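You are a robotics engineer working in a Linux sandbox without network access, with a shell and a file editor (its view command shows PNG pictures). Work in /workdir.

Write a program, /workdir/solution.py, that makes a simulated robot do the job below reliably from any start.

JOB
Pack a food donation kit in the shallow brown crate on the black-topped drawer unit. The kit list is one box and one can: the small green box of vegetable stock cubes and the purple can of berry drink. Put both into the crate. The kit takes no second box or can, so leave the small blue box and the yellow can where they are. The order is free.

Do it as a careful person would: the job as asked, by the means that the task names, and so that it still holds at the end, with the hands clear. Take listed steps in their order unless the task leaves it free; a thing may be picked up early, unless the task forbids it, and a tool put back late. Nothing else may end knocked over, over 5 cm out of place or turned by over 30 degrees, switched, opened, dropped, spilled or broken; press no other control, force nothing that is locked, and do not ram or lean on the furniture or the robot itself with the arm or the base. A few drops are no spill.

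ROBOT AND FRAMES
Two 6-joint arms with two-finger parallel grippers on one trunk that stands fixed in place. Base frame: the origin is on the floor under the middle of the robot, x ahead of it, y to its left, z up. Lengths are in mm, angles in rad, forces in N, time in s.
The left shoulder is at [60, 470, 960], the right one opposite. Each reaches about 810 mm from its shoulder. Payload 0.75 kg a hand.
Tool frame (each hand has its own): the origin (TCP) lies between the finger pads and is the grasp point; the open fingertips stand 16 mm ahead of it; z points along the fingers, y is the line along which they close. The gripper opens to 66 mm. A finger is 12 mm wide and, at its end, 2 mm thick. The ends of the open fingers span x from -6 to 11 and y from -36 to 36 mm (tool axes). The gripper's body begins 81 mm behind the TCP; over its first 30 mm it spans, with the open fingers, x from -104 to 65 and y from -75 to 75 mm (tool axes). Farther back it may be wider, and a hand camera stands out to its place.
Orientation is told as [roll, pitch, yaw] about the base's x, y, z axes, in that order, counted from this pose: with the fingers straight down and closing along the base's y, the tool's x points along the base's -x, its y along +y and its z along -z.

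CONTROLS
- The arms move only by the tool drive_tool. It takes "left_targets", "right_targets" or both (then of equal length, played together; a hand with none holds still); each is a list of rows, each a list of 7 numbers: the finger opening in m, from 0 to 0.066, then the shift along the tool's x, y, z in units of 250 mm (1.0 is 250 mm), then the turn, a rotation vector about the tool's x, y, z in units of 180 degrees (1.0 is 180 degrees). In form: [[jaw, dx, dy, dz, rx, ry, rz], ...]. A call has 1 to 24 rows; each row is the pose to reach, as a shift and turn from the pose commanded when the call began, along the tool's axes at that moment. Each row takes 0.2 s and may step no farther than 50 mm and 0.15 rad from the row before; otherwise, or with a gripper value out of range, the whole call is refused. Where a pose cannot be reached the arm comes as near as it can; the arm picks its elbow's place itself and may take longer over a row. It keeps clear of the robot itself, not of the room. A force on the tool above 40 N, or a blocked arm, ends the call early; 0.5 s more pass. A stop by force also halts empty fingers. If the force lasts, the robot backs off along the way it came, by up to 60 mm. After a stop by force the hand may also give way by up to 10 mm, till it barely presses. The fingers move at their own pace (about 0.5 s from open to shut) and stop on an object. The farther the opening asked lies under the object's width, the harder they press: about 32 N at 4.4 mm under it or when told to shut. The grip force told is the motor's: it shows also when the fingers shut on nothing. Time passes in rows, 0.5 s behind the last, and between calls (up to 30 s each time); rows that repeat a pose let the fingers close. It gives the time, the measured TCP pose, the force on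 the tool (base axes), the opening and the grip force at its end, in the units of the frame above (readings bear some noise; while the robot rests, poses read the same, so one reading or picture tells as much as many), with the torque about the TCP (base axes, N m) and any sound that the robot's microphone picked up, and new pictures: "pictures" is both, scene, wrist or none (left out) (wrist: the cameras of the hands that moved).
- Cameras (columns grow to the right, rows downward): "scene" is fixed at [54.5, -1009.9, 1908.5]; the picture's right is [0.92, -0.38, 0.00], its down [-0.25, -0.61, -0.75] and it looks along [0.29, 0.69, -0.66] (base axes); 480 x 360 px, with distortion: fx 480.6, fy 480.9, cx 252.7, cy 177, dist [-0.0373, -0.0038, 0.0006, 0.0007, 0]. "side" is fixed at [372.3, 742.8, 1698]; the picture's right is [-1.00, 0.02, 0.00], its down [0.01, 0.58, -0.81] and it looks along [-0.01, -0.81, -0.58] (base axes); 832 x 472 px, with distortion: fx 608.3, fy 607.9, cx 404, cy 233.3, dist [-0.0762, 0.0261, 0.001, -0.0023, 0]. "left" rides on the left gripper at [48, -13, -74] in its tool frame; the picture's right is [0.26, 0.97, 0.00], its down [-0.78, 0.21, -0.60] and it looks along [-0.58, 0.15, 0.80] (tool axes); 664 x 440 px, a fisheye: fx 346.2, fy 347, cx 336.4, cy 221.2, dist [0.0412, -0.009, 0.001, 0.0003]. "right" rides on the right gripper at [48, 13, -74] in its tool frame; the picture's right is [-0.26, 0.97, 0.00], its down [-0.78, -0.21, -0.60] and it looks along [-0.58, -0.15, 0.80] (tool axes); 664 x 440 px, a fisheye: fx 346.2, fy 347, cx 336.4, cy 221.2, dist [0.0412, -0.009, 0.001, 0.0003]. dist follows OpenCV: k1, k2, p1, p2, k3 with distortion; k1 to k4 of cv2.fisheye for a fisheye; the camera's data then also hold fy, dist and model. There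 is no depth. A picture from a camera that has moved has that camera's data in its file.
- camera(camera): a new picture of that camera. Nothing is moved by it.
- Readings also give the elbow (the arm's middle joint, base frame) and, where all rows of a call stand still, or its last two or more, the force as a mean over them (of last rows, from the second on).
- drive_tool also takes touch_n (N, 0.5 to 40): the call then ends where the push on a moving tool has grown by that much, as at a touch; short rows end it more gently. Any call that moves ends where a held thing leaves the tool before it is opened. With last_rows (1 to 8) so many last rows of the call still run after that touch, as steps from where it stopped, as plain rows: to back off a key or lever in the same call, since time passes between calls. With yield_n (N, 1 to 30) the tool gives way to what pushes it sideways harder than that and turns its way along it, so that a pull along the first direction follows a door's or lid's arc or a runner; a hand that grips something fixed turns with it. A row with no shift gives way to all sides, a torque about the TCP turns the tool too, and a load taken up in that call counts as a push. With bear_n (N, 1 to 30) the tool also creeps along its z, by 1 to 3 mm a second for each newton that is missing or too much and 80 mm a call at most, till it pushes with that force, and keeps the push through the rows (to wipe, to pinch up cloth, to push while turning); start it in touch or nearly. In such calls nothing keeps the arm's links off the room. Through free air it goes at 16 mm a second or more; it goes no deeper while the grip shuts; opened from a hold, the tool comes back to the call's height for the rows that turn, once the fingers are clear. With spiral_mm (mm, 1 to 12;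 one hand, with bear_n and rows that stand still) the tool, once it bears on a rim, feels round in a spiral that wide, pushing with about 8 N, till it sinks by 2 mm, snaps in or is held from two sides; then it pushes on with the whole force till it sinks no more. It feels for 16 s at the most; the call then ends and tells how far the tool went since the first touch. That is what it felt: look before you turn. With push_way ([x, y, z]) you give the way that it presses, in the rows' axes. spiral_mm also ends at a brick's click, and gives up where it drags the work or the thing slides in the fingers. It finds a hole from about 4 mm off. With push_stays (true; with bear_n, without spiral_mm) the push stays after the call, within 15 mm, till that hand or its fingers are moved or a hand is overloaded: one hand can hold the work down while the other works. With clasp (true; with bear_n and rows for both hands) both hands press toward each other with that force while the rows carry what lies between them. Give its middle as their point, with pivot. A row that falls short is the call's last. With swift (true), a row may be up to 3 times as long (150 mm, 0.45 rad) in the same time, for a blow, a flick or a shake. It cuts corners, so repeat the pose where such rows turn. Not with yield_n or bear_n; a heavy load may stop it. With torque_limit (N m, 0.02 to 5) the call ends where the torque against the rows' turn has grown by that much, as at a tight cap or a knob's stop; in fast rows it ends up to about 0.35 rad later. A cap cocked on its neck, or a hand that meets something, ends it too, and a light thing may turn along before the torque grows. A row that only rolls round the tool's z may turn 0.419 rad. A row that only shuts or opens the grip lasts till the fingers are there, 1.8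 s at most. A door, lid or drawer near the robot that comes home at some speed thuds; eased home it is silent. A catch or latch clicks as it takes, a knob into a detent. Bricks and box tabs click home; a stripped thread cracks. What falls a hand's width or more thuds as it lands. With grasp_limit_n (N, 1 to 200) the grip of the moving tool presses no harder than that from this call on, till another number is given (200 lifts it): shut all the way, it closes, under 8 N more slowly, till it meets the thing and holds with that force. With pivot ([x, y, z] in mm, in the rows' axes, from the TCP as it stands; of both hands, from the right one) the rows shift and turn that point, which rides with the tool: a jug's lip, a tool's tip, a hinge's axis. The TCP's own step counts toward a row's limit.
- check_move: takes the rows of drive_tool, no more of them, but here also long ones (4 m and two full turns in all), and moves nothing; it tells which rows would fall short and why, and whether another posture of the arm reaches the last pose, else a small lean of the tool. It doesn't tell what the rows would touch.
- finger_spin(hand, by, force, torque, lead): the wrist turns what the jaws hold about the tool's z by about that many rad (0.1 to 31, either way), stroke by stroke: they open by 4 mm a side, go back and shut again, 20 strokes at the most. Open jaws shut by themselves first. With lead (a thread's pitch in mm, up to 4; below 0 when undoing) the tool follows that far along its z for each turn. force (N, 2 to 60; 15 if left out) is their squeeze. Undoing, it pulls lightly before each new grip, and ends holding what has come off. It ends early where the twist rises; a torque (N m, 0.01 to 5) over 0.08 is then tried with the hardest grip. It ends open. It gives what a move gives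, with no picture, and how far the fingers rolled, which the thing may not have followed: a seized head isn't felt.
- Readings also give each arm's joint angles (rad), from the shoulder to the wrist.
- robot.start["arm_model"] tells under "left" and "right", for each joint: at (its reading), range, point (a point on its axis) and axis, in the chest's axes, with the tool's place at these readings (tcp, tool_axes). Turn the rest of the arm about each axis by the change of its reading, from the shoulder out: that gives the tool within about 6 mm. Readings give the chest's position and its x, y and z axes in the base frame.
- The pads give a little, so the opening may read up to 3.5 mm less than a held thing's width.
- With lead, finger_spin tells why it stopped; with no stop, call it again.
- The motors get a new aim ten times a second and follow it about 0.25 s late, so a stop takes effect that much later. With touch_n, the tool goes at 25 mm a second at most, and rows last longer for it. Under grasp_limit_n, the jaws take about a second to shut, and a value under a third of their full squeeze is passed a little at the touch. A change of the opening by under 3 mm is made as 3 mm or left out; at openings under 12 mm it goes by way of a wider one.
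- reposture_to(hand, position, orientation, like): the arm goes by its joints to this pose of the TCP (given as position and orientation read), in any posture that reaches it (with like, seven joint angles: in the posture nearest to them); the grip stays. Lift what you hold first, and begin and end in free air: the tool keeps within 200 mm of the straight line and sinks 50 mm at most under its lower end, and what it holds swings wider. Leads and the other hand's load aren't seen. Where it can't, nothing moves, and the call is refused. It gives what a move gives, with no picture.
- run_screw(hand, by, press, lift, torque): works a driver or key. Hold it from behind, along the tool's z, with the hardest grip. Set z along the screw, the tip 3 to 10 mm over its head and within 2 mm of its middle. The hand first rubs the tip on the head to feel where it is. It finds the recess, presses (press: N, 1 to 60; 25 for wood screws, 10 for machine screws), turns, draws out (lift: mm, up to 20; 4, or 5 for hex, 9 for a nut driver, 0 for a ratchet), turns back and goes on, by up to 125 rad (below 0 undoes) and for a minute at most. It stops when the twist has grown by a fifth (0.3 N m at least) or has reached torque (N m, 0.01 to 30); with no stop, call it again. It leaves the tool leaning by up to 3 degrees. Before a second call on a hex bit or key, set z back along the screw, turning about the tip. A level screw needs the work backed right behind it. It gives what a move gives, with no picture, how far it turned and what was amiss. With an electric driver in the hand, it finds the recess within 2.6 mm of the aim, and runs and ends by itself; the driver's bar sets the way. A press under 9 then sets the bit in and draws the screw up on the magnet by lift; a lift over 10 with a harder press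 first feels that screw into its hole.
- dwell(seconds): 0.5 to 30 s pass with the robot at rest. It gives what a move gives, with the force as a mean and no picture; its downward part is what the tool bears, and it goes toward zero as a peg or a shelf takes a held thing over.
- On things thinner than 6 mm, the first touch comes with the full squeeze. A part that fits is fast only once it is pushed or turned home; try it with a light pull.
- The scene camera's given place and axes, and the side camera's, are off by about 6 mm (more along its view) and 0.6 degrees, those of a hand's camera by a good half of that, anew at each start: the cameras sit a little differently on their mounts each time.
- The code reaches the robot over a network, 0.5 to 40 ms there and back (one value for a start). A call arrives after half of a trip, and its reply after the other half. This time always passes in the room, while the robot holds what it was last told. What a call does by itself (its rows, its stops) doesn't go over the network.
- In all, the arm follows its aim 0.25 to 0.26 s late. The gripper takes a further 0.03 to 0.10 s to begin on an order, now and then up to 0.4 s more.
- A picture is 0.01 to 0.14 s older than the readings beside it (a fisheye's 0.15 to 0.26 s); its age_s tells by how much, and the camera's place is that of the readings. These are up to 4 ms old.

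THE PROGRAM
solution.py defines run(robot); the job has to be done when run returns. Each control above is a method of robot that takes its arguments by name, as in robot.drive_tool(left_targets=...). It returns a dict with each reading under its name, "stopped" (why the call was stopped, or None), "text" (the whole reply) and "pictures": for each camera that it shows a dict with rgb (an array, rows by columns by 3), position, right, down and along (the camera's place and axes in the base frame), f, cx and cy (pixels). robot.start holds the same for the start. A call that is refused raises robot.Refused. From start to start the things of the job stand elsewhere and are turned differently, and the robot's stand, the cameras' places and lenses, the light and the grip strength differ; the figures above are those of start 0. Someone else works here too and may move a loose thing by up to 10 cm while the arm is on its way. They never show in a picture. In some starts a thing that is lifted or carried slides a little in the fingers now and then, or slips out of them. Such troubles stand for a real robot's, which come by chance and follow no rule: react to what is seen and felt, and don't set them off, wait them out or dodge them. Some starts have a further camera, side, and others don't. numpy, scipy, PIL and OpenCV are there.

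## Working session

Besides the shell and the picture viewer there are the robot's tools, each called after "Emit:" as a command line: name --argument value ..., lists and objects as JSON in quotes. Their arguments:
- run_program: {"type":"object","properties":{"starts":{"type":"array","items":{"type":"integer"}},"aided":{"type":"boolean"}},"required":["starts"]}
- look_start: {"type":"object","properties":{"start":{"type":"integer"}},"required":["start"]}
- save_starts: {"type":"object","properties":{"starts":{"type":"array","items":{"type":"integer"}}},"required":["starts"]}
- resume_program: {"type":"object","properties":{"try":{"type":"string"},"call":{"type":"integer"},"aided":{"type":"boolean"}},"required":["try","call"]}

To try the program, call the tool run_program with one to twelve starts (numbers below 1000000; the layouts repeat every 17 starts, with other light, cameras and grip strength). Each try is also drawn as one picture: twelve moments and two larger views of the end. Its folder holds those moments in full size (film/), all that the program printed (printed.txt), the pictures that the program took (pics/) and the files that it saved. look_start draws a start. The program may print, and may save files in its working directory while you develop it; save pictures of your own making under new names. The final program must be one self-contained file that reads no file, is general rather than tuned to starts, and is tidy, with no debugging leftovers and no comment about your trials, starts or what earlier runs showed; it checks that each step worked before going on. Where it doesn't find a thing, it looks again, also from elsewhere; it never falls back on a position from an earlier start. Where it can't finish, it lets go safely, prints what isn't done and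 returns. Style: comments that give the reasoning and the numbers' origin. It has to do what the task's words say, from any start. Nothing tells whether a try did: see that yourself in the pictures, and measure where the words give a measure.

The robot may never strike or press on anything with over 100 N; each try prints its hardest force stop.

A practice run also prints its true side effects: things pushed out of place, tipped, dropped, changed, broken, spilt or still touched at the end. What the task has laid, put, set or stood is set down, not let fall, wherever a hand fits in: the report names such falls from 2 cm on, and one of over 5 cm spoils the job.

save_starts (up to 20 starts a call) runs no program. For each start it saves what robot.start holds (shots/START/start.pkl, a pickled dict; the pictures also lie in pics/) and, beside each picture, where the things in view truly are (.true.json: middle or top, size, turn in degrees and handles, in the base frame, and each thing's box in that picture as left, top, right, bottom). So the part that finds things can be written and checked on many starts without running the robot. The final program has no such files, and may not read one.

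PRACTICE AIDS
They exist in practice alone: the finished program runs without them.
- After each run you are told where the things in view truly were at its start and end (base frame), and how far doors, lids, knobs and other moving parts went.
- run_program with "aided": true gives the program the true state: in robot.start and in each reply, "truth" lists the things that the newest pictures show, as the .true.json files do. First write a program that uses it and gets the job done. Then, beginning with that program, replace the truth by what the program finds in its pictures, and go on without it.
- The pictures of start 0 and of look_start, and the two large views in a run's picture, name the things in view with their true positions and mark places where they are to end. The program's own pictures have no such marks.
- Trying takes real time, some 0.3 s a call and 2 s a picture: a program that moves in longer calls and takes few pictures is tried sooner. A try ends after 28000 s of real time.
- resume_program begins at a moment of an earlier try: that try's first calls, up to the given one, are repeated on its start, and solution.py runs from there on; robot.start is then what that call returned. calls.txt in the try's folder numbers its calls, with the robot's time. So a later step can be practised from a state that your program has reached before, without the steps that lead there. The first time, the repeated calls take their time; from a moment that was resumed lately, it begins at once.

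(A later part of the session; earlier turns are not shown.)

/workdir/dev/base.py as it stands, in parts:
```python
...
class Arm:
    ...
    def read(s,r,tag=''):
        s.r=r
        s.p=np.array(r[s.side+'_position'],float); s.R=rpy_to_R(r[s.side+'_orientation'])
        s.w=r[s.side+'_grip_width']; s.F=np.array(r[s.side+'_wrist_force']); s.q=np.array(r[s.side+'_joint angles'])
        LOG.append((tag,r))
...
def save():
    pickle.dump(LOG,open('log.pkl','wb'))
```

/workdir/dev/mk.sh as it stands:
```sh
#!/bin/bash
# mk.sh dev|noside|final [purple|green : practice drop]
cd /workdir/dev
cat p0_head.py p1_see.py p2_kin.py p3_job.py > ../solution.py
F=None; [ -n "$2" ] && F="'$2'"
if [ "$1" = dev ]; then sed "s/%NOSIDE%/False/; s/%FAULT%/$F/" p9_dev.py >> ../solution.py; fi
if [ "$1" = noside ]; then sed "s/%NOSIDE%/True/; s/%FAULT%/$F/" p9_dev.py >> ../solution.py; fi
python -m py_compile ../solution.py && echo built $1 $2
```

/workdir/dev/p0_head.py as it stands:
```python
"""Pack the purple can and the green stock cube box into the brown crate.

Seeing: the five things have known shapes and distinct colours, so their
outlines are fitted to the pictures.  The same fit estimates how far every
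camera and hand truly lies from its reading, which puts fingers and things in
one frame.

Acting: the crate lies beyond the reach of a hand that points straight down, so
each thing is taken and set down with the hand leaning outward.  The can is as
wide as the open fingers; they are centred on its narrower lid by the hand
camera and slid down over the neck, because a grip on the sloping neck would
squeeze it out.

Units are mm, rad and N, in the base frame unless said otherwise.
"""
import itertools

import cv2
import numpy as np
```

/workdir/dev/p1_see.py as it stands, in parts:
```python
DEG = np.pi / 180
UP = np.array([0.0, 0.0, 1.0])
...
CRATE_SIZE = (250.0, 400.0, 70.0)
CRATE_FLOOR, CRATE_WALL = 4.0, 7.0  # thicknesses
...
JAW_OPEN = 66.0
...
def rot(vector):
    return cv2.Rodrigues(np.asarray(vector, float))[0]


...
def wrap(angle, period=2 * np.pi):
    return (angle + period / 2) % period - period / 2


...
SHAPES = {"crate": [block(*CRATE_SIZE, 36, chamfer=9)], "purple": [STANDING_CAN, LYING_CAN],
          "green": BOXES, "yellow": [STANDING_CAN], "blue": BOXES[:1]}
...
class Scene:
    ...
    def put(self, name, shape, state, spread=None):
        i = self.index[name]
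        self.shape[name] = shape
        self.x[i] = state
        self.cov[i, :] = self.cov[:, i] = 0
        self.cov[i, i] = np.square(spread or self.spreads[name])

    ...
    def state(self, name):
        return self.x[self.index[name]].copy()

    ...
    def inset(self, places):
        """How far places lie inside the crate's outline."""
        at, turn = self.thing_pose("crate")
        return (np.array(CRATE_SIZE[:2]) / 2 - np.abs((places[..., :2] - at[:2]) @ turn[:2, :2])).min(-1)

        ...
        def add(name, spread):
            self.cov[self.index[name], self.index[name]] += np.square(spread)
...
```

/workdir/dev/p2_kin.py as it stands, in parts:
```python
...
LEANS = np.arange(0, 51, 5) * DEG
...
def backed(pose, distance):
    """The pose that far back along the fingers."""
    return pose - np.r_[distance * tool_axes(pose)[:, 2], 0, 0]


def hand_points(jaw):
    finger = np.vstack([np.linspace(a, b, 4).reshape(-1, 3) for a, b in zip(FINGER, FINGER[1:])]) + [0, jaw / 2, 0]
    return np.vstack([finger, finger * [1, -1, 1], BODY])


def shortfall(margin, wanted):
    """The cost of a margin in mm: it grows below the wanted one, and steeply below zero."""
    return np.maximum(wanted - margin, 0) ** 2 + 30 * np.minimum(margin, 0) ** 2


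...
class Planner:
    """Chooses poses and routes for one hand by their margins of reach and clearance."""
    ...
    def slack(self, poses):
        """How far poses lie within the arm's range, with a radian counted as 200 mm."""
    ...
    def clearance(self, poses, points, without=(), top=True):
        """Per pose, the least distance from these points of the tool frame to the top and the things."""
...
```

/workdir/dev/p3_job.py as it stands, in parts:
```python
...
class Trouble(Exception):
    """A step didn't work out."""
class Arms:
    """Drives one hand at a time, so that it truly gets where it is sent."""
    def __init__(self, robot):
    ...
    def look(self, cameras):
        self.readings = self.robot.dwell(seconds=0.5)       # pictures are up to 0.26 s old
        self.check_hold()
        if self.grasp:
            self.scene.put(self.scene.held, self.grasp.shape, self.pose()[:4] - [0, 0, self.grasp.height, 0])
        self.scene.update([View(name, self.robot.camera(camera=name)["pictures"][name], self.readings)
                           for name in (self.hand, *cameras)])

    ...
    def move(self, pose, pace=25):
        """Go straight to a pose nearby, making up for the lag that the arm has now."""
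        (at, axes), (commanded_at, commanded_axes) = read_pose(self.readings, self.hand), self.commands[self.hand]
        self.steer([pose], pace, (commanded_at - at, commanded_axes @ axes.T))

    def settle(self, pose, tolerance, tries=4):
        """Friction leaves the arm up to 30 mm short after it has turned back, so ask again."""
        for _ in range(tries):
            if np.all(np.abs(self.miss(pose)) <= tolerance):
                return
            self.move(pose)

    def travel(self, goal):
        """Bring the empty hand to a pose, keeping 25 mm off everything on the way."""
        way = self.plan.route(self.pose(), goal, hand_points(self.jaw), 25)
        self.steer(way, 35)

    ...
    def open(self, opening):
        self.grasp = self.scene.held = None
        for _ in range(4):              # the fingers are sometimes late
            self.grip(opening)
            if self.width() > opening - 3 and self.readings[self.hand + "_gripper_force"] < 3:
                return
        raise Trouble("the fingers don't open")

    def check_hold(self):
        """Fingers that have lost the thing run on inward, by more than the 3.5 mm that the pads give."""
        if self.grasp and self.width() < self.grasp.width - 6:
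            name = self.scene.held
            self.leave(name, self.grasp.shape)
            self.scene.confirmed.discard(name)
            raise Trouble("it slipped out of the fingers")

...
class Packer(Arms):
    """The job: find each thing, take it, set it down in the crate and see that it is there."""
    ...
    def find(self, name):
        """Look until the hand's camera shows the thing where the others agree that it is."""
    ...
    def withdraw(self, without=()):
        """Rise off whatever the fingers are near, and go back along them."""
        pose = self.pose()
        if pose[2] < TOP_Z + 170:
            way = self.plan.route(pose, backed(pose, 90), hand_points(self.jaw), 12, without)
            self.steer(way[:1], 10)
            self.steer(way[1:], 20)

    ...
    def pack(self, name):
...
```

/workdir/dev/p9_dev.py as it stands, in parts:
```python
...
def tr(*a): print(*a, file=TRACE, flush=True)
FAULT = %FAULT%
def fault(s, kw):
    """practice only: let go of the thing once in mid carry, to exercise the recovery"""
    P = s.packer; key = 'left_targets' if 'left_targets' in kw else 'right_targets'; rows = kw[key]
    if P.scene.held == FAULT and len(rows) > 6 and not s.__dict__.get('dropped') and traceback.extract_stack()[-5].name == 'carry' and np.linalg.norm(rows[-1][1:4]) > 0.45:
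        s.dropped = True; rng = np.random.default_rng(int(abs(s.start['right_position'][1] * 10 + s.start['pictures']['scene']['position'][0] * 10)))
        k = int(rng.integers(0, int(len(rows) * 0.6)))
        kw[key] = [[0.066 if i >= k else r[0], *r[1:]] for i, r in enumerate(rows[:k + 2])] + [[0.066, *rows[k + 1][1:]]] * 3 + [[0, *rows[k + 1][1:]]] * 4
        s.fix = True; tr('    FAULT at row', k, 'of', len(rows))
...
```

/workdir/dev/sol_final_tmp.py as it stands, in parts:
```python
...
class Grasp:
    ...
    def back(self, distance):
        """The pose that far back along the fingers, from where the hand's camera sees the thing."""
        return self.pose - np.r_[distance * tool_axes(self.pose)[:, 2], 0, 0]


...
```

```bash
cd /workdir/dev; cat p3_job.py
```

```text
# ------------------------------------------------------------------ acting

class Trouble(Exception):
    """A step didn't work out."""


class Arms:
    """Drives one hand at a time, so that it truly gets where it is sent."""

    def __init__(self, robot):
        self.robot, self.readings = robot, robot.start
        self.commands = {hand: read_pose(robot.start, hand) for hand in HANDS}
        self.scene = Scene()
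        self.fixed = [name for name in robot.start["pictures"] if name not in HANDS]
        self.scene.update([View(name, picture, robot.start) for name, picture in robot.start["pictures"].items()])
        self.grasp = None               # set while the hand holds something
        self.use(HANDS[0])

    def use(self, hand):
        self.hand, self.plan = hand, Planner(self.scene, hand)
        self.jaw = min(self.width(), JAW_OPEN)

    def width(self):
        return self.readings[self.hand + "_grip_width"]

    def pose(self):
        at, axes = self.scene.true_tool(self.hand, read_pose(self.readings, self.hand))
        bearing = self.plan.bearing(at)
        heading = bearing + wrap(np.arctan2(-axes[0, 1], axes[1, 1]) - bearing)
        return np.r_[at, heading, np.arctan2(axes[:2, 2] @ [np.cos(heading), np.sin(heading)], -axes[2, 2])]

    def miss(self, pose):
        """How far the hand is from the pose: ahead, to the left and above."""
        return (self.pose() - pose)[:3] @ rot(pose[3] * UP)

    def look(self, cameras):
        self.readings = self.robot.dwell(seconds=0.5)       # pictures are up to 0.26 s old
        self.check_hold()
        if self.grasp:
            self.scene.put(self.scene.held, self.grasp.shape, self.pose()[:4] - [0, 0, self.grasp.height, 0])
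        self.scene.update([View(name, self.robot.camera(camera=name)["pictures"][name], self.readings)
                           for name in (self.hand, *cameras)])

    def send(self, rows, **options):
        """One call of drive_tool; the rows are shifts and turns from the commanded pose."""
        targets = [[self.jaw / 1000, *map(float, np.r_[row[:3] / 250, row[3:] / np.pi])] for row in rows]
        self.readings = self.robot.drive_tool(**{self.hand + "_targets": targets}, **options)
        at, axes = self.commands[self.hand]
        command = at + axes @ rows[-1][:3], axes @ rot(rows[-1][3:])
        measured, stopped = read_pose(self.readings, self.hand), self.readings["stopped"]
        self.commands[self.hand] = measured if stopped else command
        self.check_hold()
        if stopped:
            raise Trouble(f"the arm {stopped}")

    def steer(self, way, pace, lag=(0, np.eye(3))):
        """Lead the command through these poses at pace mm a row, ahead of them by the lag."""
        todo = [(at + lag[0], lag[1] @ axes) for at, axes in zip(*self.plan.reading_for(np.array(way)))]
        while todo:
            at, axes = self.commands[self.hand]
            rows = [np.zeros(6)]
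            while todo and len(rows) <= 24:
                step = np.r_[(todo[0][0] - at) @ axes, rot_vector(axes.T @ todo[0][1])] - rows[-1]
                count = 1 + int(max(np.linalg.norm(step[:3]) / pace, np.linalg.norm(step[3:]) / 0.12))
                rows.append(rows[-1] + step / count)
                if count == 1:
                    todo.pop(0)
            self.send(rows[1:])

    def move(self, pose, pace=25):
        """Go straight to a pose nearby, making up for the lag that the arm has now."""
        (at, axes), (commanded_at, commanded_axes) = read_pose(self.readings, self.hand), self.commands[self.hand]
        self.steer([pose], pace, (commanded_at - at, commanded_axes @ axes.T))

    def settle(self, pose, tolerance, tries=4):
        """Friction leaves the arm up to 30 mm short after it has turned back, so ask again."""
        for _ in range(tries):
            if np.all(np.abs(self.miss(pose)) <= tolerance):
                return
            self.move(pose)

    def travel(self, goal):
        """Bring the empty hand to a pose, keeping 25 mm off everything on the way."""
        way = self.plan.route(self.pose(), goal, hand_points(self.jaw), 25)
        self.steer(way, 35)

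    def grip(self, opening, limit=200):
        self.jaw = opening
        self.send(np.zeros((3, 6)), grasp_limit_n=limit)

    def open(self, opening):
        self.grasp = self.scene.held = None
        for _ in range(4):              # the fingers are sometimes late
            self.grip(opening)
            if self.width() > opening - 3 and self.readings[self.hand + "_gripper_force"] < 3:
                return
        raise Trouble("the fingers don't open")

    def check_hold(self):
        """Fingers that have lost the thing run on inward, by more than the 3.5 mm that the pads give."""
        if self.grasp and self.width() < self.grasp.width - 6:
            name = self.scene.held
            self.leave(name, self.grasp.shape)
            self.scene.confirmed.discard(name)
            raise Trouble("it slipped out of the fingers")

    def leave(self, name, shape, spread=None):
        """From now on, expect the thing under the hand."""
        pose = self.pose()
        self.scene.put(name, shape, [*pose[:2], self.scene.foot_height(name, pose), pose[3]], spread)
        self.grasp = self.scene.held = None


class Packer(Arms):
    """The job: find each thing, take it, set it down in the crate and see that it is there."""

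    def attempt(self, subject, step, *arguments):
        """Run a step, and tell whether it worked."""
        try:
            step(*arguments)
        except (Trouble, self.robot.Refused) as trouble:
            print(f"{subject}: {trouble}")
            return False
        return True

    def choose_hand(self):
        """Take the hand that is nearer to the work, and draw the other one out of the way."""
        places = [self.scene.state(name)[:2] for name in ("crate", *KIT) if name in self.scene.shape]
        idle, working = sorted(HANDS, key=lambda hand: -sum(np.sum((p - SHOULDER[hand][:2]) ** 2) for p in places))
        self.use(idle)
        self.attempt("the idle arm", self.draw_back)
        self.use(working)

    def draw_back(self):
        """Bring the hand near its own shoulder, as high as it starts: there is room along its own arm."""
        pose, shoulder = self.pose(), self.plan.shoulder[:2]
        if np.linalg.norm(pose[:2] - shoulder) > 280 or pose[2] < TOP_Z + 200:
            self.travel(np.r_[shoulder + 240 * unit(pose[:2] - shoulder), TOP_Z + 255, self.plan.bearing(pose), 0])

    def lookouts(self):
        """Places that together cover the top: before the crate, in it, and to both sides."""
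        shoulder = self.plan.shoulder[:2]
        crate = self.scene.state("crate")[:2] if "crate" in self.scene.shape else np.array([500.0, 0.0])
        outward = unit(crate - shoulder)
        left = np.array([-outward[1], outward[0]])
        return [shoulder + 380 * outward, crate, shoulder + 450 * outward + 170 * left,
                shoulder + 450 * outward - 170 * left, shoulder + 280 * outward]

    def find(self, name):
        """Look until the hand's camera shows the thing where the others agree that it is."""
        lookouts = self.lookouts() * 2
        aimed = False
        while lookouts:
            aimed = name in self.scene.shape and not aimed
            self.travel(self.plan.view(self.scene.state(name) if aimed else lookouts.pop(0)))
            self.look(self.fixed)
            if self.scene.evidence[name][self.hand] > 0.15 and (aimed or name in self.scene.confirmed):
                return
        raise Trouble("it can't be found")

    def in_crate(self, name):
        if name not in self.scene.shape or "crate" not in self.scene.shape:
            return False
        at, turn = self.scene.thing_pose(name)
        return self.scene.inset(self.scene.shape[name].corners @ turn.T + at).min() > -2

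    def reserved(self, name):
        """The box needs the crate's nearest spot: its low hand can't lean as far over the rim."""
        if name == "green" or "green" not in self.scene.shape or self.in_crate("green"):
            return None
        return self.plan.spot("green", self.plan.grasp_at("green", 0, 25 * DEG), 25 * DEG)[1]

    def aim(self, name, grasp):
        """Look at the thing from close by, and give the grasp anew."""
        self.look(self.fixed[:1])
        if self.scene.shape.get(name) is not grasp.shape or self.scene.evidence[name][self.hand] < 0.08:
            raise Trouble("it isn't where it was")
        fresh = self.plan.grasp_at(name, *grasp.pose[3:], grasp.play)
        if np.linalg.norm((fresh.pose - grasp.pose)[:2]) > 20 or abs(fresh.pose[3] - grasp.pose[3]) > 15 * DEG:
            raise Trouble("it has been moved")
        return fresh

    def take(self, name):
        cost, grasp = self.plan.best_grasp(name, self.reserved(name))
        standing = grasp.shape is STANDING_CAN
        self.open(grasp.jaw)
        near = 85 if standing else 70 if grasp.shape is LYING_CAN else 55
        far = np.array([backed(grasp.pose, near + extra) for extra in (70, 45, 20)])
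        self.travel(far[self.plan.slack(far).clip(max=0).argmax()])
        grasp = self.aim(name, grasp)
        for _ in range(3):
            self.move(backed(grasp.pose, near), 20)
            self.settle(backed(grasp.pose, near), [6, 3, 6])
            grasp = self.aim(name, grasp)
            if np.all(np.abs(self.miss(backed(grasp.pose, near))) < [12, 6, 12]):
                break
        self.scene.fallen.add(name)
        if standing:
            # Come down over the lid, which leaves 5.7 mm on either side; the
            # fingertips hang 20 mm under the TCP and pass 8 mm over it.
            above = grasp.pose + (CAN_HEIGHT - grasp.height + 28) * RISE
            self.move(above, 15)
            self.settle(above, [6, 1.2, 8], tries=6)
        self.move(grasp.pose, 8)
        self.settle(grasp.pose, [6, 4, 4], tries=2)
        if self.miss(grasp.pose)[2] > 10:
            raise Trouble("the fingers don't get down beside it")
        # The carton is light and would dent; 12 N holds ten times its weight.
        self.grip(0, 12 if name == "green" else 200)
        if not grasp.width - 4 < self.width() < grasp.width + 4:
            raise Trouble(f"the fingers shut to {self.width():.0f} mm")
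        self.grasp, self.scene.held = grasp, name

    def carry(self, goal):
        """Bring the held thing over a pose.  The gap allows for a slide in the
        fingers, and for a lying can's swinging down about its middle."""
        points = np.vstack([hand_points(self.grasp.width), self.grasp.load])
        gap = 50 if self.grasp.shape is LYING_CAN else 22
        way = self.plan.route(self.pose(), goal, points, gap, [self.scene.held])
        self.steer(way[:1], 15)
        self.steer(way[1:], 30)

    def bring(self, name):
        """Bring the thing over its spot at the rim's height, and see that the crate is still under it."""
        for _ in range(3):
            if "crate" not in self.scene.shape:
                raise Trouble("the crate isn't where it was")
            spot = self.plan.best_spot(name, self.grasp, self.reserved(name))[1]
            crate = self.scene.state("crate")
            self.carry(spot + CRATE_SIZE[2] * RISE)
            self.look(self.fixed)
            change = self.scene.state("crate") - crate
            if np.linalg.norm(change[:2]) + 150 * abs(wrap(change[3], np.pi)) < 12:
                return spot
        raise Trouble("the crate doesn't stay in its place")

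    def set_down(self, name, spot):
        """Lower the thing until it rests, let go, and draw the fingers off it."""
        grasp = self.grasp
        top = self.plan.eased(spot + 60 * RISE)
        self.steer([top], 15)
        # In free air the hand stays at most 10 mm over its command.  A thing that has
        # slid in the fingers touches early; the higher up, the surer that has to be.
        for aim in (40, 25, 12, 5, 0, -5, -10, -15, -20):
            self.steer([spot + (top - spot) * aim / 60 if aim > 0 else spot + aim * RISE], 6)
            height = self.miss(spot)[2]
            if height < -2 or height - aim > 11 + height / 3:
                break
        if height > CRATE_SIZE[2] - 15:
            raise Trouble("it doesn't get down past the rim")
        self.steer([self.pose()], 5)    # take the push off, or the hand drops on letting go
        self.leave(name, grasp.shape, [8, 8, 1, 8 * DEG])
        self.open(grasp.jaw)
        self.withdraw([name])

    def withdraw(self, without=()):
        """Rise off whatever the fingers are near, and go back along them."""
        pose = self.pose()
        if pose[2] < TOP_Z + 170:
            way = self.plan.route(pose, backed(pose, 90), hand_points(self.jaw), 12, without)
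            self.steer(way[:1], 10)
            self.steer(way[1:], 20)

    def back_off(self, name):
        if not self.grasp:
            self.open(max(self.jaw, 56))
            self.withdraw([name])

    def transfer(self, name):
        """Go on with the thing from wherever it is now."""
        if not self.grasp:
            if "crate" not in self.scene.confirmed:
                self.find("crate")
            self.find(name)
            if self.in_crate(name):
                self.packed.add(name)
                return
            self.take(name)
        self.set_down(name, self.bring(name))

    def put_back(self, name):
        self.carry(self.grasp.pose)
        self.set_down(name, self.grasp.pose)

    def pack(self, name):
        for _ in range(10):
            if not self.attempt(KIT[name], self.transfer, name):
                self.attempt(KIT[name], self.back_off, name)
            if name in self.packed:
                return
        if self.grasp:
            self.attempt(KIT[name], self.put_back, name)

    def finish(self):
        self.draw_back()
        self.look(self.fixed)
        self.packed = {name for name in self.packed if self.in_crate(name)}


def run(robot):
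    packer = Packer(robot)
    packer.packed = set()
    for _ in range(2):
        packer.choose_hand()
        for name in KIT:
            if name not in packer.packed:
                packer.pack(name)
        packer.attempt("the arm", packer.finish)
        if len(packer.packed) == len(KIT):
            print("Done: the purple can and the green box are in the crate.")
            return
    print("Not in the crate:", " and ".join(KIT[name] for name in KIT if name not in packer.packed))
```

```bash
cd /workdir/dev; cat p9_dev.py; cat tr.sh; ls /workdir /workdir/runs
```

```text
# ======== development harness
import pickle, sys, traceback, time
np.set_printoptions(precision=1, suppress=True, linewidth=220)
NOSIDE = %NOSIDE%
TRACE = open('trace.txt', 'w')
def tr(*a): print(*a, file=TRACE, flush=True)
FAULT = %FAULT%
def fault(s, kw):
    """practice only: let go of the thing once in mid carry, to exercise the recovery"""
    P = s.packer; key = 'left_targets' if 'left_targets' in kw else 'right_targets'; rows = kw[key]
    if P.scene.held == FAULT and len(rows) > 6 and not s.__dict__.get('dropped') and traceback.extract_stack()[-5].name == 'carry' and np.linalg.norm(rows[-1][1:4]) > 0.45:
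        s.dropped = True; rng = np.random.default_rng(int(abs(s.start['right_position'][1] * 10 + s.start['pictures']['scene']['position'][0] * 10)))
        k = int(rng.integers(0, int(len(rows) * 0.6)))
        kw[key] = [[0.066 if i >= k else r[0], *r[1:]] for i, r in enumerate(rows[:k + 2])] + [[0.066, *rows[k + 1][1:]]] * 3 + [[0, *rows[k + 1][1:]]] * 4
        s.fix = True; tr('    FAULT at row', k, 'of', len(rows))
class Proxy:
    def __init__(s, robot):
        s.r = robot; s.Refused = robot.Refused; s.start = dict(robot.start); s.packer = None; s.truth = {}
        if NOSIDE: s.start['pictures'] = {k: v for k, v in s.start['pictures'].items() if k != 'side'}
        s.log = [('start', {}, robot.start)]; s.n = 0
    def __getattr__(s, name):
        f = getattr(s.r, name)
        def call(**kw):
            if FAULT and name == 'drive_tool': fault(s, kw)
            r = f(**kw); s.n += 1
            if s.__dict__.pop('fix', False):
                r = dict(r, stopped='fault')
            s.log.append((name, kw, r))
            if name == 'drive_tool':
                h = 'left' if 'left_targets' in kw else 'right'; rows = kw[h + '_targets']
                st = [f.name for f in traceback.extract_stack()[:-1]]; st = st[len(st) - st[::-1].index('run'):]
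                P = s.packer; P.readings = r; p = P.pose()
                tr(f"{s.n:3d} t={r['t']:5.1f} {'/'.join(x for x in st if x not in ('send','steer','pack','move','sd','attempt','transfer')):22s} n={len(rows):2d} -> {p[:3]} {p[3]/DEG:.0f} {p[4]/DEG:.1f} e={read_pose(r,h)[0]-(P.commands[h][0]+P.commands[h][1]@np.array(rows[-1][1:4])*250)} F={np.array(r[h+'_wrist_force'])} w={r[h+'_grip_width']} g={r[h+'_gripper_force']}", 'STOP ' + r['stopped'][:90] if r['stopped'] else '', [l for l in r['text'].split('\n') if 'sound' in l or 'short' in l] or '')
            return r
        return call
run0 = run
_use = Arms.use
def use(s, hand): s.robot.packer = s; _use(s, hand)
Arms.use = use
_upd = Scene.update
def upd(s, views):
    _upd(s, views); h = [v.name for v in views if v.name in HANDS][-1]; e = s.state(h)
    tr('    LOOK', ' '.join(f"{n[0]}:{s.state(n)[0]:.0f},{s.state(n)[1]:.0f},{s.state(n)[3]/DEG:.0f}{'' if s.shape[n] is SHAPES[n][0] else '!'+str(SHAPES[n].index(s.shape[n]))}({'/'.join(f'{x:.1f}' for x in s.evidence[n].values())})" if n in s.shape else n[0] + ':-' for n in THINGS), e[:3], e[3:] / DEG, s.state(h + ' mount'))
Scene.update = upd
_bg = Planner.best_grasp
def bg(s, name, res):
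    c, g = _bg(s, name, res); tr('    GRASP', name, round(c), g.pose[:3], g.pose[3:] / DEG, g.jaw); return c, g
Planner.best_grasp = bg
_sd = Packer.set_down
def sd(s, name, spot): tr('    SPOT', name, spot[:3], spot[3:] / DEG); _sd(s, name, spot)
Packer.set_down = sd
def run(robot):
    P = Proxy(robot)
    try: run0(P)
    finally:
        TRACE.close()
        pickle.dump(P.log, open('log.pkl', 'wb'))
#!/bin/bash
# tr.sh run from to : compact trace
sed -n "${2:-1},${3:-400}p" /workdir/runs/$1/trace.txt | sed -E 's/ y:[^ ]+ b:[^ ]+//; s/\] \[[^]]*\] \[[^]]*\]$/]/; s/ +/ /g; s/\[ /[/g' | cut -c1-${W:-170}
/workdir:
__pycache__
dev
pics
runs
shots
solution.py
start0

/workdir/runs:
002_start0
003_start0
006_start15
006_start16
006_start3
006_start5
006_start6
006_start7
007_start0
008_start1
008_start2
008_start3
008_start4
008_start5
008_start6
008_start7
008_start8
009_start10
009_start11
009_start12
009_start13
009_start7
009_start9
010_start14
010_start15
010_start16
010_start17
010_start18
010_start19
010_start20
010_start21
010_start22
010_start23
010_start24
010_start25
```

```bash
cd /workdir/dev; sed -n 232,335p p1_see.py
```

```text
        """The inverse of pixels, as directions in the camera's axes."""
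        lens = self.lens
        flat = (pixels - [lens["cx"], lens["cy"]]) / lens["f"]
        for _ in range(6):
            radius = np.linalg.norm(flat, axis=1, keepdims=True) + 1e-9
            angle = radius if lens.get("model") == "fisheye" else np.arctan(radius)
            rays = np.hstack([flat / radius * np.sin(angle), np.cos(angle)])
            flat = flat + (pixels - self.pixels(rays)) / lens["f"]
        return rays

    def sample(self, image, pixels, outside):
        flat = np.clip(pixels, -99, 9999).astype(np.float32).reshape(-1, pixels.shape[-2], 2)
        parts = [cv2.remap(image, flat[i:i + 30000], None, cv2.INTER_LINEAR, borderValue=outside)
                 for i in range(0, len(flat), 30000)]
        return np.vstack(parts).reshape(pixels.shape[:-1])

    def cover(self, mask, points, grow):
        """Paint the convex body with these corners (camera's axes) into mask."""
        points = points[points[:, 2] > 0.2 * np.linalg.norm(points, axis=1)]
        if len(points) < 3:
            return
        ring = unit(points[cv2.convexHull((points[:, :2] / points[:, 2:]).astype(np.float32),
                                          returnPoints=False)[:, 0]])
        ring = np.linspace(ring, np.roll(ring, -1, 0), 6, axis=1).reshape(-1, 3)
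        polygon = [np.clip(self.pixels(ring), -3000, 3000).astype(np.int32)]
        cv2.fillPoly(mask, polygon, 1)
        cv2.polylines(mask, polygon, True, 1, 2 * grow)


class Scene:
    """What is believed about the things and the cameras, kept as a Kalman filter.

    A thing's state is x, y, the height of its foot and its turn.  A fixed
    camera's is its shift and turn from its reading, a hand's the same in its
    own axes, and a mount's the shift of the hand's camera on that hand.
    """

    def __init__(self):
        # The spreads are those told for the cameras and the arms' readings.
        spreads = {name: [40, 40, 1, 25 * DEG] for name in THINGS}
        spreads.update({name: [7] * 3 + [0.6 * DEG] * 3 for name in ("scene", "side")})
        spreads.update({hand: [5] * 3 + [3 * DEG] * 3 for hand in HANDS})
        spreads.update({hand + " mount": [2] * 3 for hand in HANDS})
        self.spreads = spreads
        ends = np.cumsum([len(s) for s in spreads.values()])
        self.index = {name: np.arange(end - len(s), end) for (name, s), end in zip(spreads.items(), ends)}
        self.x = np.zeros(ends[-1])
        self.cov = np.diag(np.concatenate(list(spreads.values())) ** 2)
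        self.shape = {}                 # the things found so far, and how they rest
        self.evidence = {}              # per thing and camera, how much of it the last look showed
        self.confirmed = set()          # things that two cameras have shown at one place
        self.fallen = set()             # things that have been handled, and may have fallen over
        self.held = None
        self.last_joints = {}

    # -- poses

    def put(self, name, shape, state, spread=None):
        i = self.index[name]
        self.shape[name] = shape
        self.x[i] = state
        self.cov[i, :] = self.cov[:, i] = 0
        self.cov[i, i] = np.square(spread or self.spreads[name])

    def forget(self, name):
        self.shape.pop(name, None)
        self.confirmed.discard(name)

    def state(self, name):
        return self.x[self.index[name]].copy()

    def thing_pose(self, name, x=None):
        state = (self.x if x is None else x)[self.index[name]]
        return state[:3], rot(state[3] * UP)

    def true_tool(self, hand, reading, x=None):
        error = (self.x if x is None else x)[self.index[hand]]
        position, axes = reading
        return position + axes @ error[:3], axes @ rot(error[3:])

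    def camera_pose(self, view, x=None):
        x = self.x if x is None else x
        if view.name not in HANDS:
            error = x[self.index[view.name]]
            return view.position + error[:3], rot(error[3:]) @ view.axes
        read_at, read_axes = view.tool
        at, axes = self.true_tool(view.name, view.tool, x)
        mount = (view.position - read_at) @ read_axes + x[self.index[view.name + " mount"]]
        return at + axes @ mount, axes @ read_axes.T @ view.axes

    def to_camera(self, view, name, x=None):
        """Matrix and offset that take a body's own points into the camera's axes."""
        eye, axes = self.camera_pose(view, x)
        if name in THINGS:
            at, turn = self.thing_pose(name, x)
        else:                           # a finger; its name is the sign of its y
            at, turn = self.true_tool(view.name, view.tool, x)
            turn = turn * [1, name, 1]
            at = at + turn[:, 1] * view.jaw / 2
        return turn.T @ axes, (at - eye) @ axes

    def seen_from(self, view, name, points):
        matrix, offset = self.to_camera(view, name)
        return points @ matrix + offset
```

```bash
cd /workdir/dev; W=220 ./tr.sh 010_start16 1 60; cat ../runs/010_start16/printed.txt; ls ../runs/010_start16 ../runs/010_start16/film; cat ../runs/010_start16/calls.txt | head -60
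```

```text
 LOOK c:633,-53,51(1.2/0.5/0.0) p:346,-180,11(0.5/0.2/0.0) g:443,-234,125(0.6/1.0/0.0) [0. 0. 0.]
 1 t= 3.7 find/travel n=13 -> [306. -220.1 1150.4] 45 3.8 e=[1.9 2.7 -5.2] F=[9.7 10.6 11.6] w=66.1 g=0.0 
 LOOK c:632,-53,51(1.0/1.2) p:346,-182,11(0.3/0.5) g:444,-235,125(0.9/0.6) [4.2 -4.5 1.1]
 GRASP purple -3 [346.4 -181.7 983.4] [45.2 40. ] 66.0
 5 t= 6.8 take/open/grip n= 3 -> [303.3 -224.3 1149.9] 45 5.2 e=[1.8 2.3 -5.3] F=[7.8 9.9 8.1] w=66.1 g=0.0 
 6 t= 8.8 take/travel n= 7 -> [277.5 -252.3 1101.5] 45 39.2 e=[1.4 0.1 -0.7] F=[7.4 5.9 5.7] w=66.1 g=0.0 
 LOOK c:631,-54,51(0.6/1.2) p:345,-183,10(0.7/0.5) g:442,-236,124(1.1/0.6) [10.3 -6.7 3.9]
 10 t= 11.4 take n= 4 -> [303.1 -222.9 1056.1] 45 41.4 e=[-2. -1.3 5.8] F=[-1.1 0.1 6.1] w=66.1 g=0.0 
 11 t= 12.1 take/settle n= 1 -> [305.1 -221.3 1046.6] 45 39.9 e=[-2.9 -0.7 3.8] F=[-4.4 -2.2 2.1] w=66.1 g=0.0 
 LOOK c:631,-54,51(0.4/1.2) p:344,-184,14(0.7/0.5) g:442,-236,124(1.1/0.6) [11.1 -8.2 3.5]
 15 t= 14.8 take n= 4 -> [342.5 -186.2 1045.8] 45 39.1 e=[-4.1 -3.2 0.8] F=[-8.4 -7.1 -2.9] w=66.1 g=0.1 
 16 t= 16.9 take n= 8 -> [346.8 -179.5 989.4] 45 40.8 e=[-1.4 0.8 6.6] F=[-0.5 0.5 7.5] w=66.1 g=0.1 
 17 t= 17.7 take/settle n= 1 -> [344.6 -183.1 982.8] 45 40.0 e=[-0.7 1.3 5.9] F=[1. 1.1 7. ] w=66.1 g=0.1 
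 18 t= 19.0 take/grip n= 3 -> [344.7 -183.2 982.7] 44 40.2 e=[-0.5 1.2 5.8] F=[0.7 0. 8.7] w=65.0 g=22.7 
 19 t= 20.5 bring/carry n= 4 -> [343.1 -184.8 1017.9] 44 37.8 e=[-1.4 -1.3 -15.1] F=[2.7 1.3 -12.7] w=65.0 g=22.4 
 20 t= 23.4 bring/carry n=16 -> [489.4 -142.9 1112.6] 38 39.8 e=[-138.9 -35.3 14.8] F=[2.8 2.7 3.3] w=0.0 g=18.0 STOP stopped in row 9 (right hand): the held thing left the tool; the commanded pose is now the 
 21 t= 24.9 back_off/open/grip n= 3 -> [489.6 -143.2 1112.5] 38 39.9 e=[0.2 -0.3 -0.1] F=[3.8 2.8 3.6] w=56.2 g=0.0 
 22 t= 26.7 find/travel n= 6 -> [417. -199.7 1135.2] 37 14.7 e=[2.1 -0.1 -7. ] F=[-2.8 -3.7 -10.6] w=56.2 g=0.1 
 LOOK c:672,-17,45(0.8/1.0) p:581,-224,32!1(0.7/0.9) g:440,-236,124(0.5/0.6) [6. -4.5 2.9]
 GRASP purple 1224 [581.1 -223.7 940.1] [31.6 40. ] 66.0
 26 t= 30.6 take/open/grip n= 3 -> [417. -193.8 1138. ] 40 14.6 e=[1.4 -0.1 -6.1] F=[0.4 0.3 -2.5] w=66.1 g=0.1 
 27 t= 32.5 take/travel n= 7 -> [505.8 -269.9 1041. ] 32 39.0 e=[1.4 1.1 -6.3] F=[13.6 5.8 3. ] w=66.1 g=0.0 
 LOOK c:671,-17,46(0.5/1.0) p:580,-224,29!1(0.5/1.0) g:440,-236,125(0.0/0.6) [6.9 -6.7 4.8]
 31 t= 35.2 take n= 4 -> [537.5 -250.2 1004.2] 28 41.2 e=[-1.3 -3.6 3.2] F=[-12.2 -7.6 -0.8] w=66.1 g=0.0 
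 32 t= 35.9 take/settle n= 1 -> [541.9 -245.9 994.4] 29 40.1 e=[0.1 -3.5 4.1] F=[-13.7 -7.5 -3.8] w=66.1 g=0.1 
 LOOK c:670,-16,46(0.4/1.0) p:578,-224,29!1(0.4/0.9) g:440,-235,125(0.0/0.6) [8. -7.1 5.1]
 36 t= 39.5 take n= 9 -> [577.9 -223.1 941.3] 29 39.8 e=[0.3 -2.2 5.6] F=[-13.7 -8.6 1.7] w=66.1 g=0.0 
 37 t= 40.9 take/grip n= 3 -> [578.8 -222. 940.9] 29 39.8 e=[1.2 -1.1 5.2] F=[-12.4 -7.7 0.8] w=65.0 g=23.0 
 38 t= 43.5 bring/carry n=10 -> [579.7 -221.7 1052.4] 29 36.9 e=[1.3 0.5 -28.6] F=[1.8 1. -12.2] w=65.0 g=22.6 
 39 t= 46.0 bring/carry n=10 -> [642.4 -49.7 1123. ] 36 64.5 e=[1.4 -3.8 -4.8] F=[-25.3 -19.7 -13.6] w=65.0 g=22.4 
 LOOK c:670,-16,46(0.0/0.9) p:643,-48,36!1(0.0/0.6) g:440,-235,125(0.0/0.6) [7.2 -8. 5.1]
 SPOT purple [641. -45.9 947.8] [36.1 45. ]
 43 t= 49.6 set_down n= 9 -> [643.1 -47.1 1008.5] 36 53.8 e=[2.1 -1.2 0.7] F=[1.6 0.8 2.4] w=65.0 g=23.0 
 44 t= 50.9 set_down n= 4 -> [641.9 -48.6 982.3] 36 50.4 e=[0.9 -2.7 -5.5] F=[-25. -20.5 -7.4] w=65.0 g=23.0 
 45 t= 52.0 set_down n= 3 -> [642. -48.7 968.5] 36 48.2 e=[1.1 -2.7 -4.3] F=[-23.8 -18.4 -7.5] w=65.0 g=23.0 
 46 t= 53.2 set_down n= 3 -> [641.4 -47.9 960.4] 36 46.5 e=[0.4 -2. 0.6] F=[-22.9 -17.3 -5.2] w=65.0 g=23.6 
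 47 t= 54.1 set_down n= 2 -> [641.7 -47.2 958.1] 36 45.8 e=[0.7 -1.4 5.3] F=[-27.5 -21.1 -2.9] w=65.0 g=23.5 
 48 t= 54.8 set_down n= 1 -> [642.3 -47.1 957. ] 36 45.5 e=[1.3 -1.2 9.2] F=[-27.1 -20.5 0.3] w=65.0 g=22.9 
 49 t= 55.5 set_down n= 1 -> [642.9 -46.7 957. ] 36 45.7 e=[1.8 -0.9 14.2] F=[-6.8 -6. 9.1] w=65.0 g=22.9 
 50 t= 56.7 set_down n= 3 -> [642.3 -47.3 956.7] 36 45.2 e=[-0.5 -0.5 -0.3] F=[-24.7 -19.6 -3. ] w=65.0 g=22.9 
 51 t= 57.8 set_down/open/grip n= 3 -> [642.9 -47.1 959.3] 36 45.4 e=[-0. -0.3 2.3] F=[-24.4 -18.8 -3. ] w=66.1 g=0.1 
 52 t= 60.1 set_down/withdraw n= 9 -> [646.7 -45.4 1015.9] 36 55.2 e=[4. 1.9 -23.5] F=[27.4 20.7 3.2] w=66.1 g=0.0 
 53 t= 61.6 set_down/withdraw n= 5 -> [594.3 -83.8 1026.1] 36 44.0 e=[3.4 1.2 -16.5] F=[21.3 16.4 4.9] w=66.1 g=0.0 
 54 t= 63.4 find/travel n= 6 -> [524.8 -133.5 1086.6] 36 34.3 e=[5.6 3.2 -12.3] F=[17.1 13.1 4.9] w=66.1 g=0.1 
 LOOK c:670,-15,46(0.8/0.8) p:644,-46,37!1(0.5/0.9) g:440,-235,125(0.0/0.6) [9.7 -6.7 5.6]
 58 t= 67.4 find/travel n=11 -> [392.8 -261.8 1145.4] 32 4.3 e=[3.8 4.6 -10.3] F=[3.8 4. -4.1] w=66.1 g=0.1 
 LOOK c:670,-16,46(0.8/0.8) p:643,-46,37!1(0.5/0.9) g:439,-236,125(0.9/0.7) [7.5 -4.7 3.7]
 GRASP green 207 [438.8 -235.9 940. ] [-54.9 35. ] 56.0
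 62 t= 70.4 take/open/grip n= 3 -> [392.4 -261.1 1149.8] 34 3.8 e=[3.1 2.3 -7.8] F=[12.5 8.8 7.7] w=56.0 g=0.0 
 63 t= 75.6 take/travel n=23 -> [398.3 -178.4 1046.2] -55 35.1 e=[0.6 -1.2 3.9] F=[-10. -18.6 -7.3] w=56.0 g=0.0 
 LOOK c:670,-14,46(0.1/0.8) p:643,-45,37!1(0.0/0.9) g:439,-235,125(0.6/0.5) [-2.5 -5. 7.8]
 67 t= 78.2 take n= 4 -> [420.4 -206.3 972.1] -55 35.7 e=[0.3 2.3 -9.5] F=[10.6 16.5 -0.2] w=56.0 g=0.0 
 68 t= 79.0 take/settle n= 1 -> [422.9 -209.5 984.8] -55 34.9 e=[2.3 2.1 -9.6] F=[9.7 13.8 -0.8] w=56.0 g=0.1 
 LOOK c:669,-13,46(0.0/0.8) p:642,-45,37!1(0.0/0.8) g:438,-234,125(0.8/0.4) [-1.4 -8.3 9.7]
 72 t= 82.2 take n= 7 -> [436.7 -234.5 946.7] -55 34.6 e=[0.7 1.5 -2.5] F=[7.2 9.2 0.6] w=56.0 g=0.0 
 73 t= 83.0 take/settle n= 1 -> [437.5 -234.7 946.6] -55 34.5 e=[-0.1 0.9 4.3] F=[-4.3 -3. 2.3] w=56.0 g=0.1 
 74 t= 83.7 take/settle n= 1 -> [438.1 -235.2 940.2] -55 35.1 e=[-0.2 -0.1 4.5] F=[-9. -11.2 -0.9] w=56.0 g=0.0 
 75 t= 86.2 take/grip n= 3 -> [438.8 -234.9 939.3] -55 35.1 e=[0.5 0.2 3.6] F=[-0.8 0.3 3. ] w=28.3 g=11.1 
 76 t= 87.6 bring/carry n= 4 -> [438.9 -235.5 973.7] -55 35.5 e=[0.2 -0.4 -15.8] F=[1. 0. -9.4] w=28.3 g=11.4 
 77 t= 92.4 bring/carry n=21 -> [550.1 25.7 1083. ] 45 53.1 e=[-1. -0.2 5. ] F=[-4.1 -2.8 2.2] w=28.3 g=10.9 
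the purple can: it slipped out of the fingers
Done: the purple can and the green box are in the crate.
../runs/010_start16:
calls.txt
film
film.png
log.pkl
pics
printed.txt
solution.py
trace.txt

../runs/010_start16/film:
00_0s.png
01_10s.png
02_25s.png
03_34s.png
04_43s.png
05_53s.png
06_69s.png
07_77s.png
08_92s.png
09_99s.png
10_112s.png
11_117s.png
1 3.7 s drive_tool
2 4.7 s dwell
3 4.7 s camera
4 4.8 s camera
5 6.8 s drive_tool
6 8.8 s drive_tool
7 9.8 s dwell
8 9.8 s camera
9 9.9 s camera
10 11.4 s drive_tool
11 12.1 s drive_tool
12 13.1 s dwell
13 13.2 s camera
14 13.2 s camera
15 14.8 s drive_tool
16 16.9 s drive_tool
17 17.7 s drive_tool
18 19.0 s drive_tool
19 20.5 s drive_tool
20 23.4 s drive_tool
21 24.9 s drive_tool
22 26.7 s drive_tool
23 27.7 s dwell
24 27.7 s camera
25 27.8 s camera
26 30.6 s drive_tool
27 32.5 s drive_tool
28 33.5 s dwell
29 33.6 s camera
30 33.6 s camera
31 35.2 s drive_tool
32 35.9 s drive_tool
33 36.9 s dwell
34 36.9 s camera
35 37.0 s camera
36 39.5 s drive_tool
37 40.9 s drive_tool
38 43.5 s drive_tool
39 46.0 s drive_tool
40 47.0 s dwell
41 47.0 s camera
42 47.1 s camera
43 49.6 s drive_tool
44 50.9 s drive_tool
45 52.0 s drive_tool
46 53.2 s drive_tool
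47 54.1 s drive_tool
48 54.8 s drive_tool
49 55.5 s drive_tool
50 56.7 s drive_tool
51 57.8 s drive_tool
52 60.1 s drive_tool
53 61.6 s drive_tool
54 63.4 s drive_tool
55 64.4 s dwell
56 64.4 s camera
57 64.5 s camera
58 67.4 s drive_tool
59 68.5 s dwell
60 68.5 s camera
```

```bash
cd /workdir/runs/010_start16; ls pics | head -50; python -c "
from PIL import Image
import glob
fs=sorted(glob.glob('pics/*right.png'))
print(fs)
ims=[Image.open(f) for f in (fs[3],fs[4],fs[7])]+[Image.open('film/02_25s.png').resize((664,440))]
W=Image.new('RGB',(1328,880))
for i,m in enumerate(ims): W.paste(m,((i%2)*664,(i//2)*440))
W.save('/workdir/dev/t.png')"
```

```text
000_left.json
000_left.png
000_right.json
000_right.png
000_scene.json
000_scene.png
000_side.json
000_side.png
003_right.json
003_right.png
004_scene.json
004_scene.png
008_right.json
008_right.png
009_scene.json
009_scene.png
013_right.json
013_right.png
014_scene.json
014_scene.png
026_right.json
026_right.png
027_scene.json
027_scene.png
032_right.json
032_right.png
033_scene.json
033_scene.png
037_right.json
037_right.png
038_scene.json
038_scene.png
045_right.json
045_right.png
046_scene.json
046_scene.png
062_right.json
062_right.png
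063_scene.json
063_scene.png
066_right.json
066_right.png
067_scene.json
067_scene.png
072_right.json
072_right.png
073_scene.json
073_scene.png
077_right.json
077_right.png
['pics/000_right.png', 'pics/003_right.png', 'pics/008_right.png', 'pics/013_right.png', 'pics/026_right.png', 'pics/032_right.png', 'pics/037_right.png', 'pics/045_right.png', 'pics/062_right.png', 'pics/066_right.png', 'pics/072_right.png', 'pics/077_right.png', 'pics/088_right.png', 'pics/108_right.png', 'pics/112_right.png']
```

View /workdir/dev/t.png

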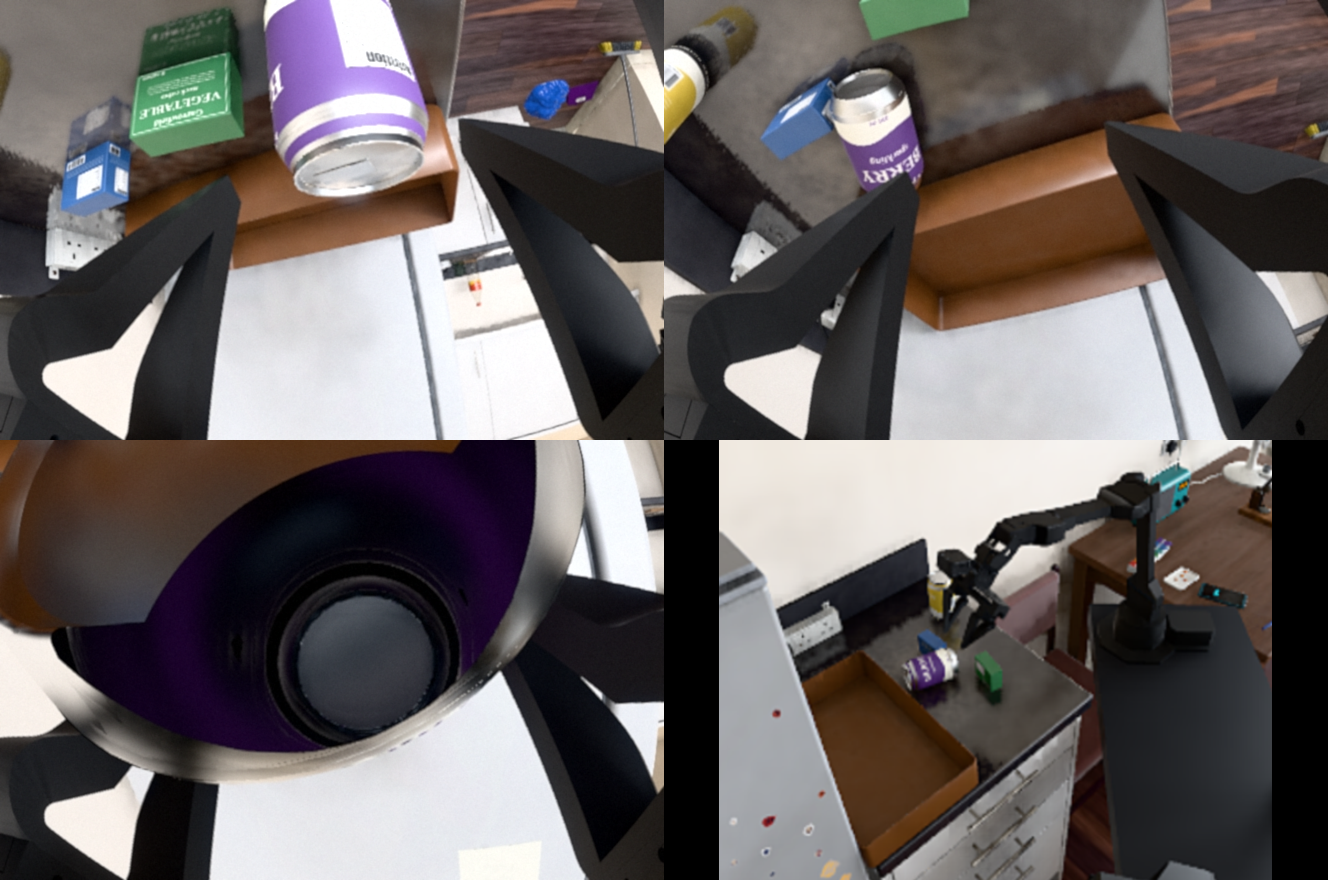

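```bash
cd /workdir/dev; cp p2_kin.py p2_kin.v2; cp p3_job.py p3_job.v2; python - <<'E'
import re
s=open('p2_kin.py').read()
s+='''
    def at_wall(self, crate, along, beyond, lean):
        """The pose 15 mm under the rim of a crate that stands so, along and beyond its near wall."""
        bearing = self.bearing(crate)
        heading = bearing + wrap(crate[3] - bearing, np.pi)
        offset = [beyond - CRATE_SIZE[0] / 2, along, CRATE_SIZE[2] - 15]
        return np.r_[crate[:3] + rot(heading * UP) @ offset, heading, lean]

    def stroke(self, home):
        """The two poses between which the open fingers slide the crate home by its
        near wall: from inside to draw it in, from outside to push it away."""
        crate = self.scene.state("crate")
        inside = (home - crate)[:2] @ (crate[:2] - self.shoulder[:2]) < 0
        best = (np.inf, None)
        for along, lean in itertools.product(range(-120, 121, 20), LEANS[4:]):
            # Inside, the rim meets a finger's near edge, 14 mm from the TCP and tapered
            # by 10 degrees; outside, the wall meets its tip, 12 mm beyond the TCP.
            touch = CRATE_WALL + 14 * np.cos(lean) + (15 + 14 * np.sin(lean)) * np.tan(lean + 10 * DEG)
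            touch, run_up = (touch, 20) if inside else (-12, -20)
            ends = np.array([self.at_wall(crate, along, touch + run_up, lean), self.at_wall(home, along, touch, lean)])
            gap = self.clearance(ends, hand_points(JAW_OPEN), ["crate"]).min()
            cost = shortfall(self.slack(ends).min(), 12) + shortfall(gap, 20) + (along / 10) ** 2 + 100 * lean ** 2
            if cost < best[0]:
                best = (cost, ends)
        return best
'''
open('p2_kin.py','w').write(s)

s=open('p3_job.py').read()
s=s.replace('''        self.grasp = None               # set while the hand holds something
''','''        self.grasp = None               # set while the hand holds something
        self.mishap = False             # set once something has fallen or been bumped
''')
s=s.replace('''        self.check_hold()
        if stopped:
            raise''','''        self.check_hold()
        if stopped:
            self.mishap = True
            raise''')
s=s.replace('''            self.scene.confirmed.discard(name)
            raise Trouble("it slipped''','''            self.scene.confirmed.discard(name)
            self.mishap = True
            raise Trouble("it slipped''')
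s=s.replace('''    def attempt(self, subject, step, *arguments):''','''    def __init__(self, robot):
        super().__init__(robot)
        self.packed = set()
        self.home = None                # where the crate stood before any mishap

    def attempt(self, subject, step, *arguments):''')
s=s.replace('''        self.scene.fallen.add(name)
        if standing:''','''        self.scene.fallen.add(name)
        if not self.mishap:
            self.home = self.scene.state("crate")
        if standing:''')
s=s.replace('''    def finish(self):''','''    def crate_astray(self):
        """Whether the crate is off its place by more than half of what counts as moved."""
        if not self.mishap or self.home is None or "crate" not in self.scene.shape:
            return False
        change = self.scene.state("crate") - self.home
        return np.linalg.norm(change[:2]) > 25 or abs(wrap(change[3], np.pi)) > 15 * DEG

    def restore_crate(self):
        """A thing that falls on the rim shoves the light crate aside; slide it back."""
        for _ in range(3):
            if not self.crate_astray():
                return
            cost, (start, end) = self.plan.stroke(self.home)
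            self.open(JAW_OPEN)
            self.travel(start)
            self.move(start, 10)
            self.settle(start, [8, 10, 5])
            self.move(end, 8)
            self.settle(end, [6, 10, 10], tries=2)
            self.move(backed(end, 30), 10)
            self.scene.put("crate", SHAPES["crate"][0], self.home)
            self.look(self.fixed)
            self.withdraw()
            self.find("crate")
        if self.crate_astray():
            raise Trouble("it doesn't go back to its place")

    def finish(self):''')
s=s.replace('''    packer.packed = set()
''','')
s=s.replace('''                packer.pack(name)
''','''                packer.pack(name)
                packer.attempt("the crate", packer.restore_crate)
''')
open('p3_job.py','w').write(s)

s=open('p9_dev.py').read()
a=s.index('def fault(');b=s.index('class Proxy')
s=s[:a]+'''_send = Arms.send
def send(s, rows, **kw):
    """practice only: let go of the thing once in mid carry, to exercise the recovery"""
    R = s.robot
    if FAULT and s.scene.held == FAULT[0] and not R.dropped and traceback.extract_stack()[-3].name == 'carry' and 'way[1:]' in traceback.extract_stack()[-3].line:
        R.dropped = True
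        rng = np.random.default_rng(int(abs(R.start['right_position'][1] * 10 + R.start['pictures']['scene']['position'][0] * 10)))
        at, axes = s.commands[s.hand]; ins = np.array([s.scene.inset(at + axes @ r[:3]) for r in rows])
        want = rng.uniform(*FAULT[1:]); k = int(np.argmin(np.abs(ins - want)))
        # the fingers begin about 0.1 s late, the arm is 0.25 s late
        k = min(k + 1, len(rows) - 1)
        rows = list(rows[:k + 2]); rows = (rows + [rows[-1]] * 7)[:24]
        R.jaws = [s.jaw / 1000] * k + [0.066] * 4 + [0.0] * 24
        tr('    FAULT at row', k, 'inset', round(want), ins.round())
    _send(s, rows, **kw)
Arms.send = send
'''+s[b:]
s=s.replace("s.packer = None; s.truth = {}","s.packer = None; s.dropped = False; s.jaws = None")
s=s.replace("""            if FAULT and name == 'drive_tool': fault(s, kw)
""","""            if s.jaws and name == 'drive_tool':
                for key in kw:
                    if key.endswith('targets'): kw[key] = [[j, *row[1:]] for j, row in zip(s.jaws, kw[key])]
                s.jaws = None
""")
s=s.replace("""            if s.__dict__.pop('fix', False):
                r = dict(r, stopped='fault')
""","")
s=s.replace("_sd = Packer.set_down","""_st = Planner.stroke
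def st(s, home):
    c, e = _st(s, home); tr('    STROKE', round(c), e[:, :3].round().tolist(), (e[:, 3:] / DEG).round().tolist(), 'home', home); return c, e
Planner.stroke = st
_sd = Packer.set_down""")
open('p9_dev.py','w').write(s)
s=open('mk.sh').read()
s=s.replace('''F=None; [ -n "$2" ] && F="'$2'"''','''F=None; [ -n "$2" ] && F="('$2', $3, $4)"''')
open('mk.sh','w').write(s)
E
./mk.sh noside purple -45 -15
```

```text
built noside purple
```

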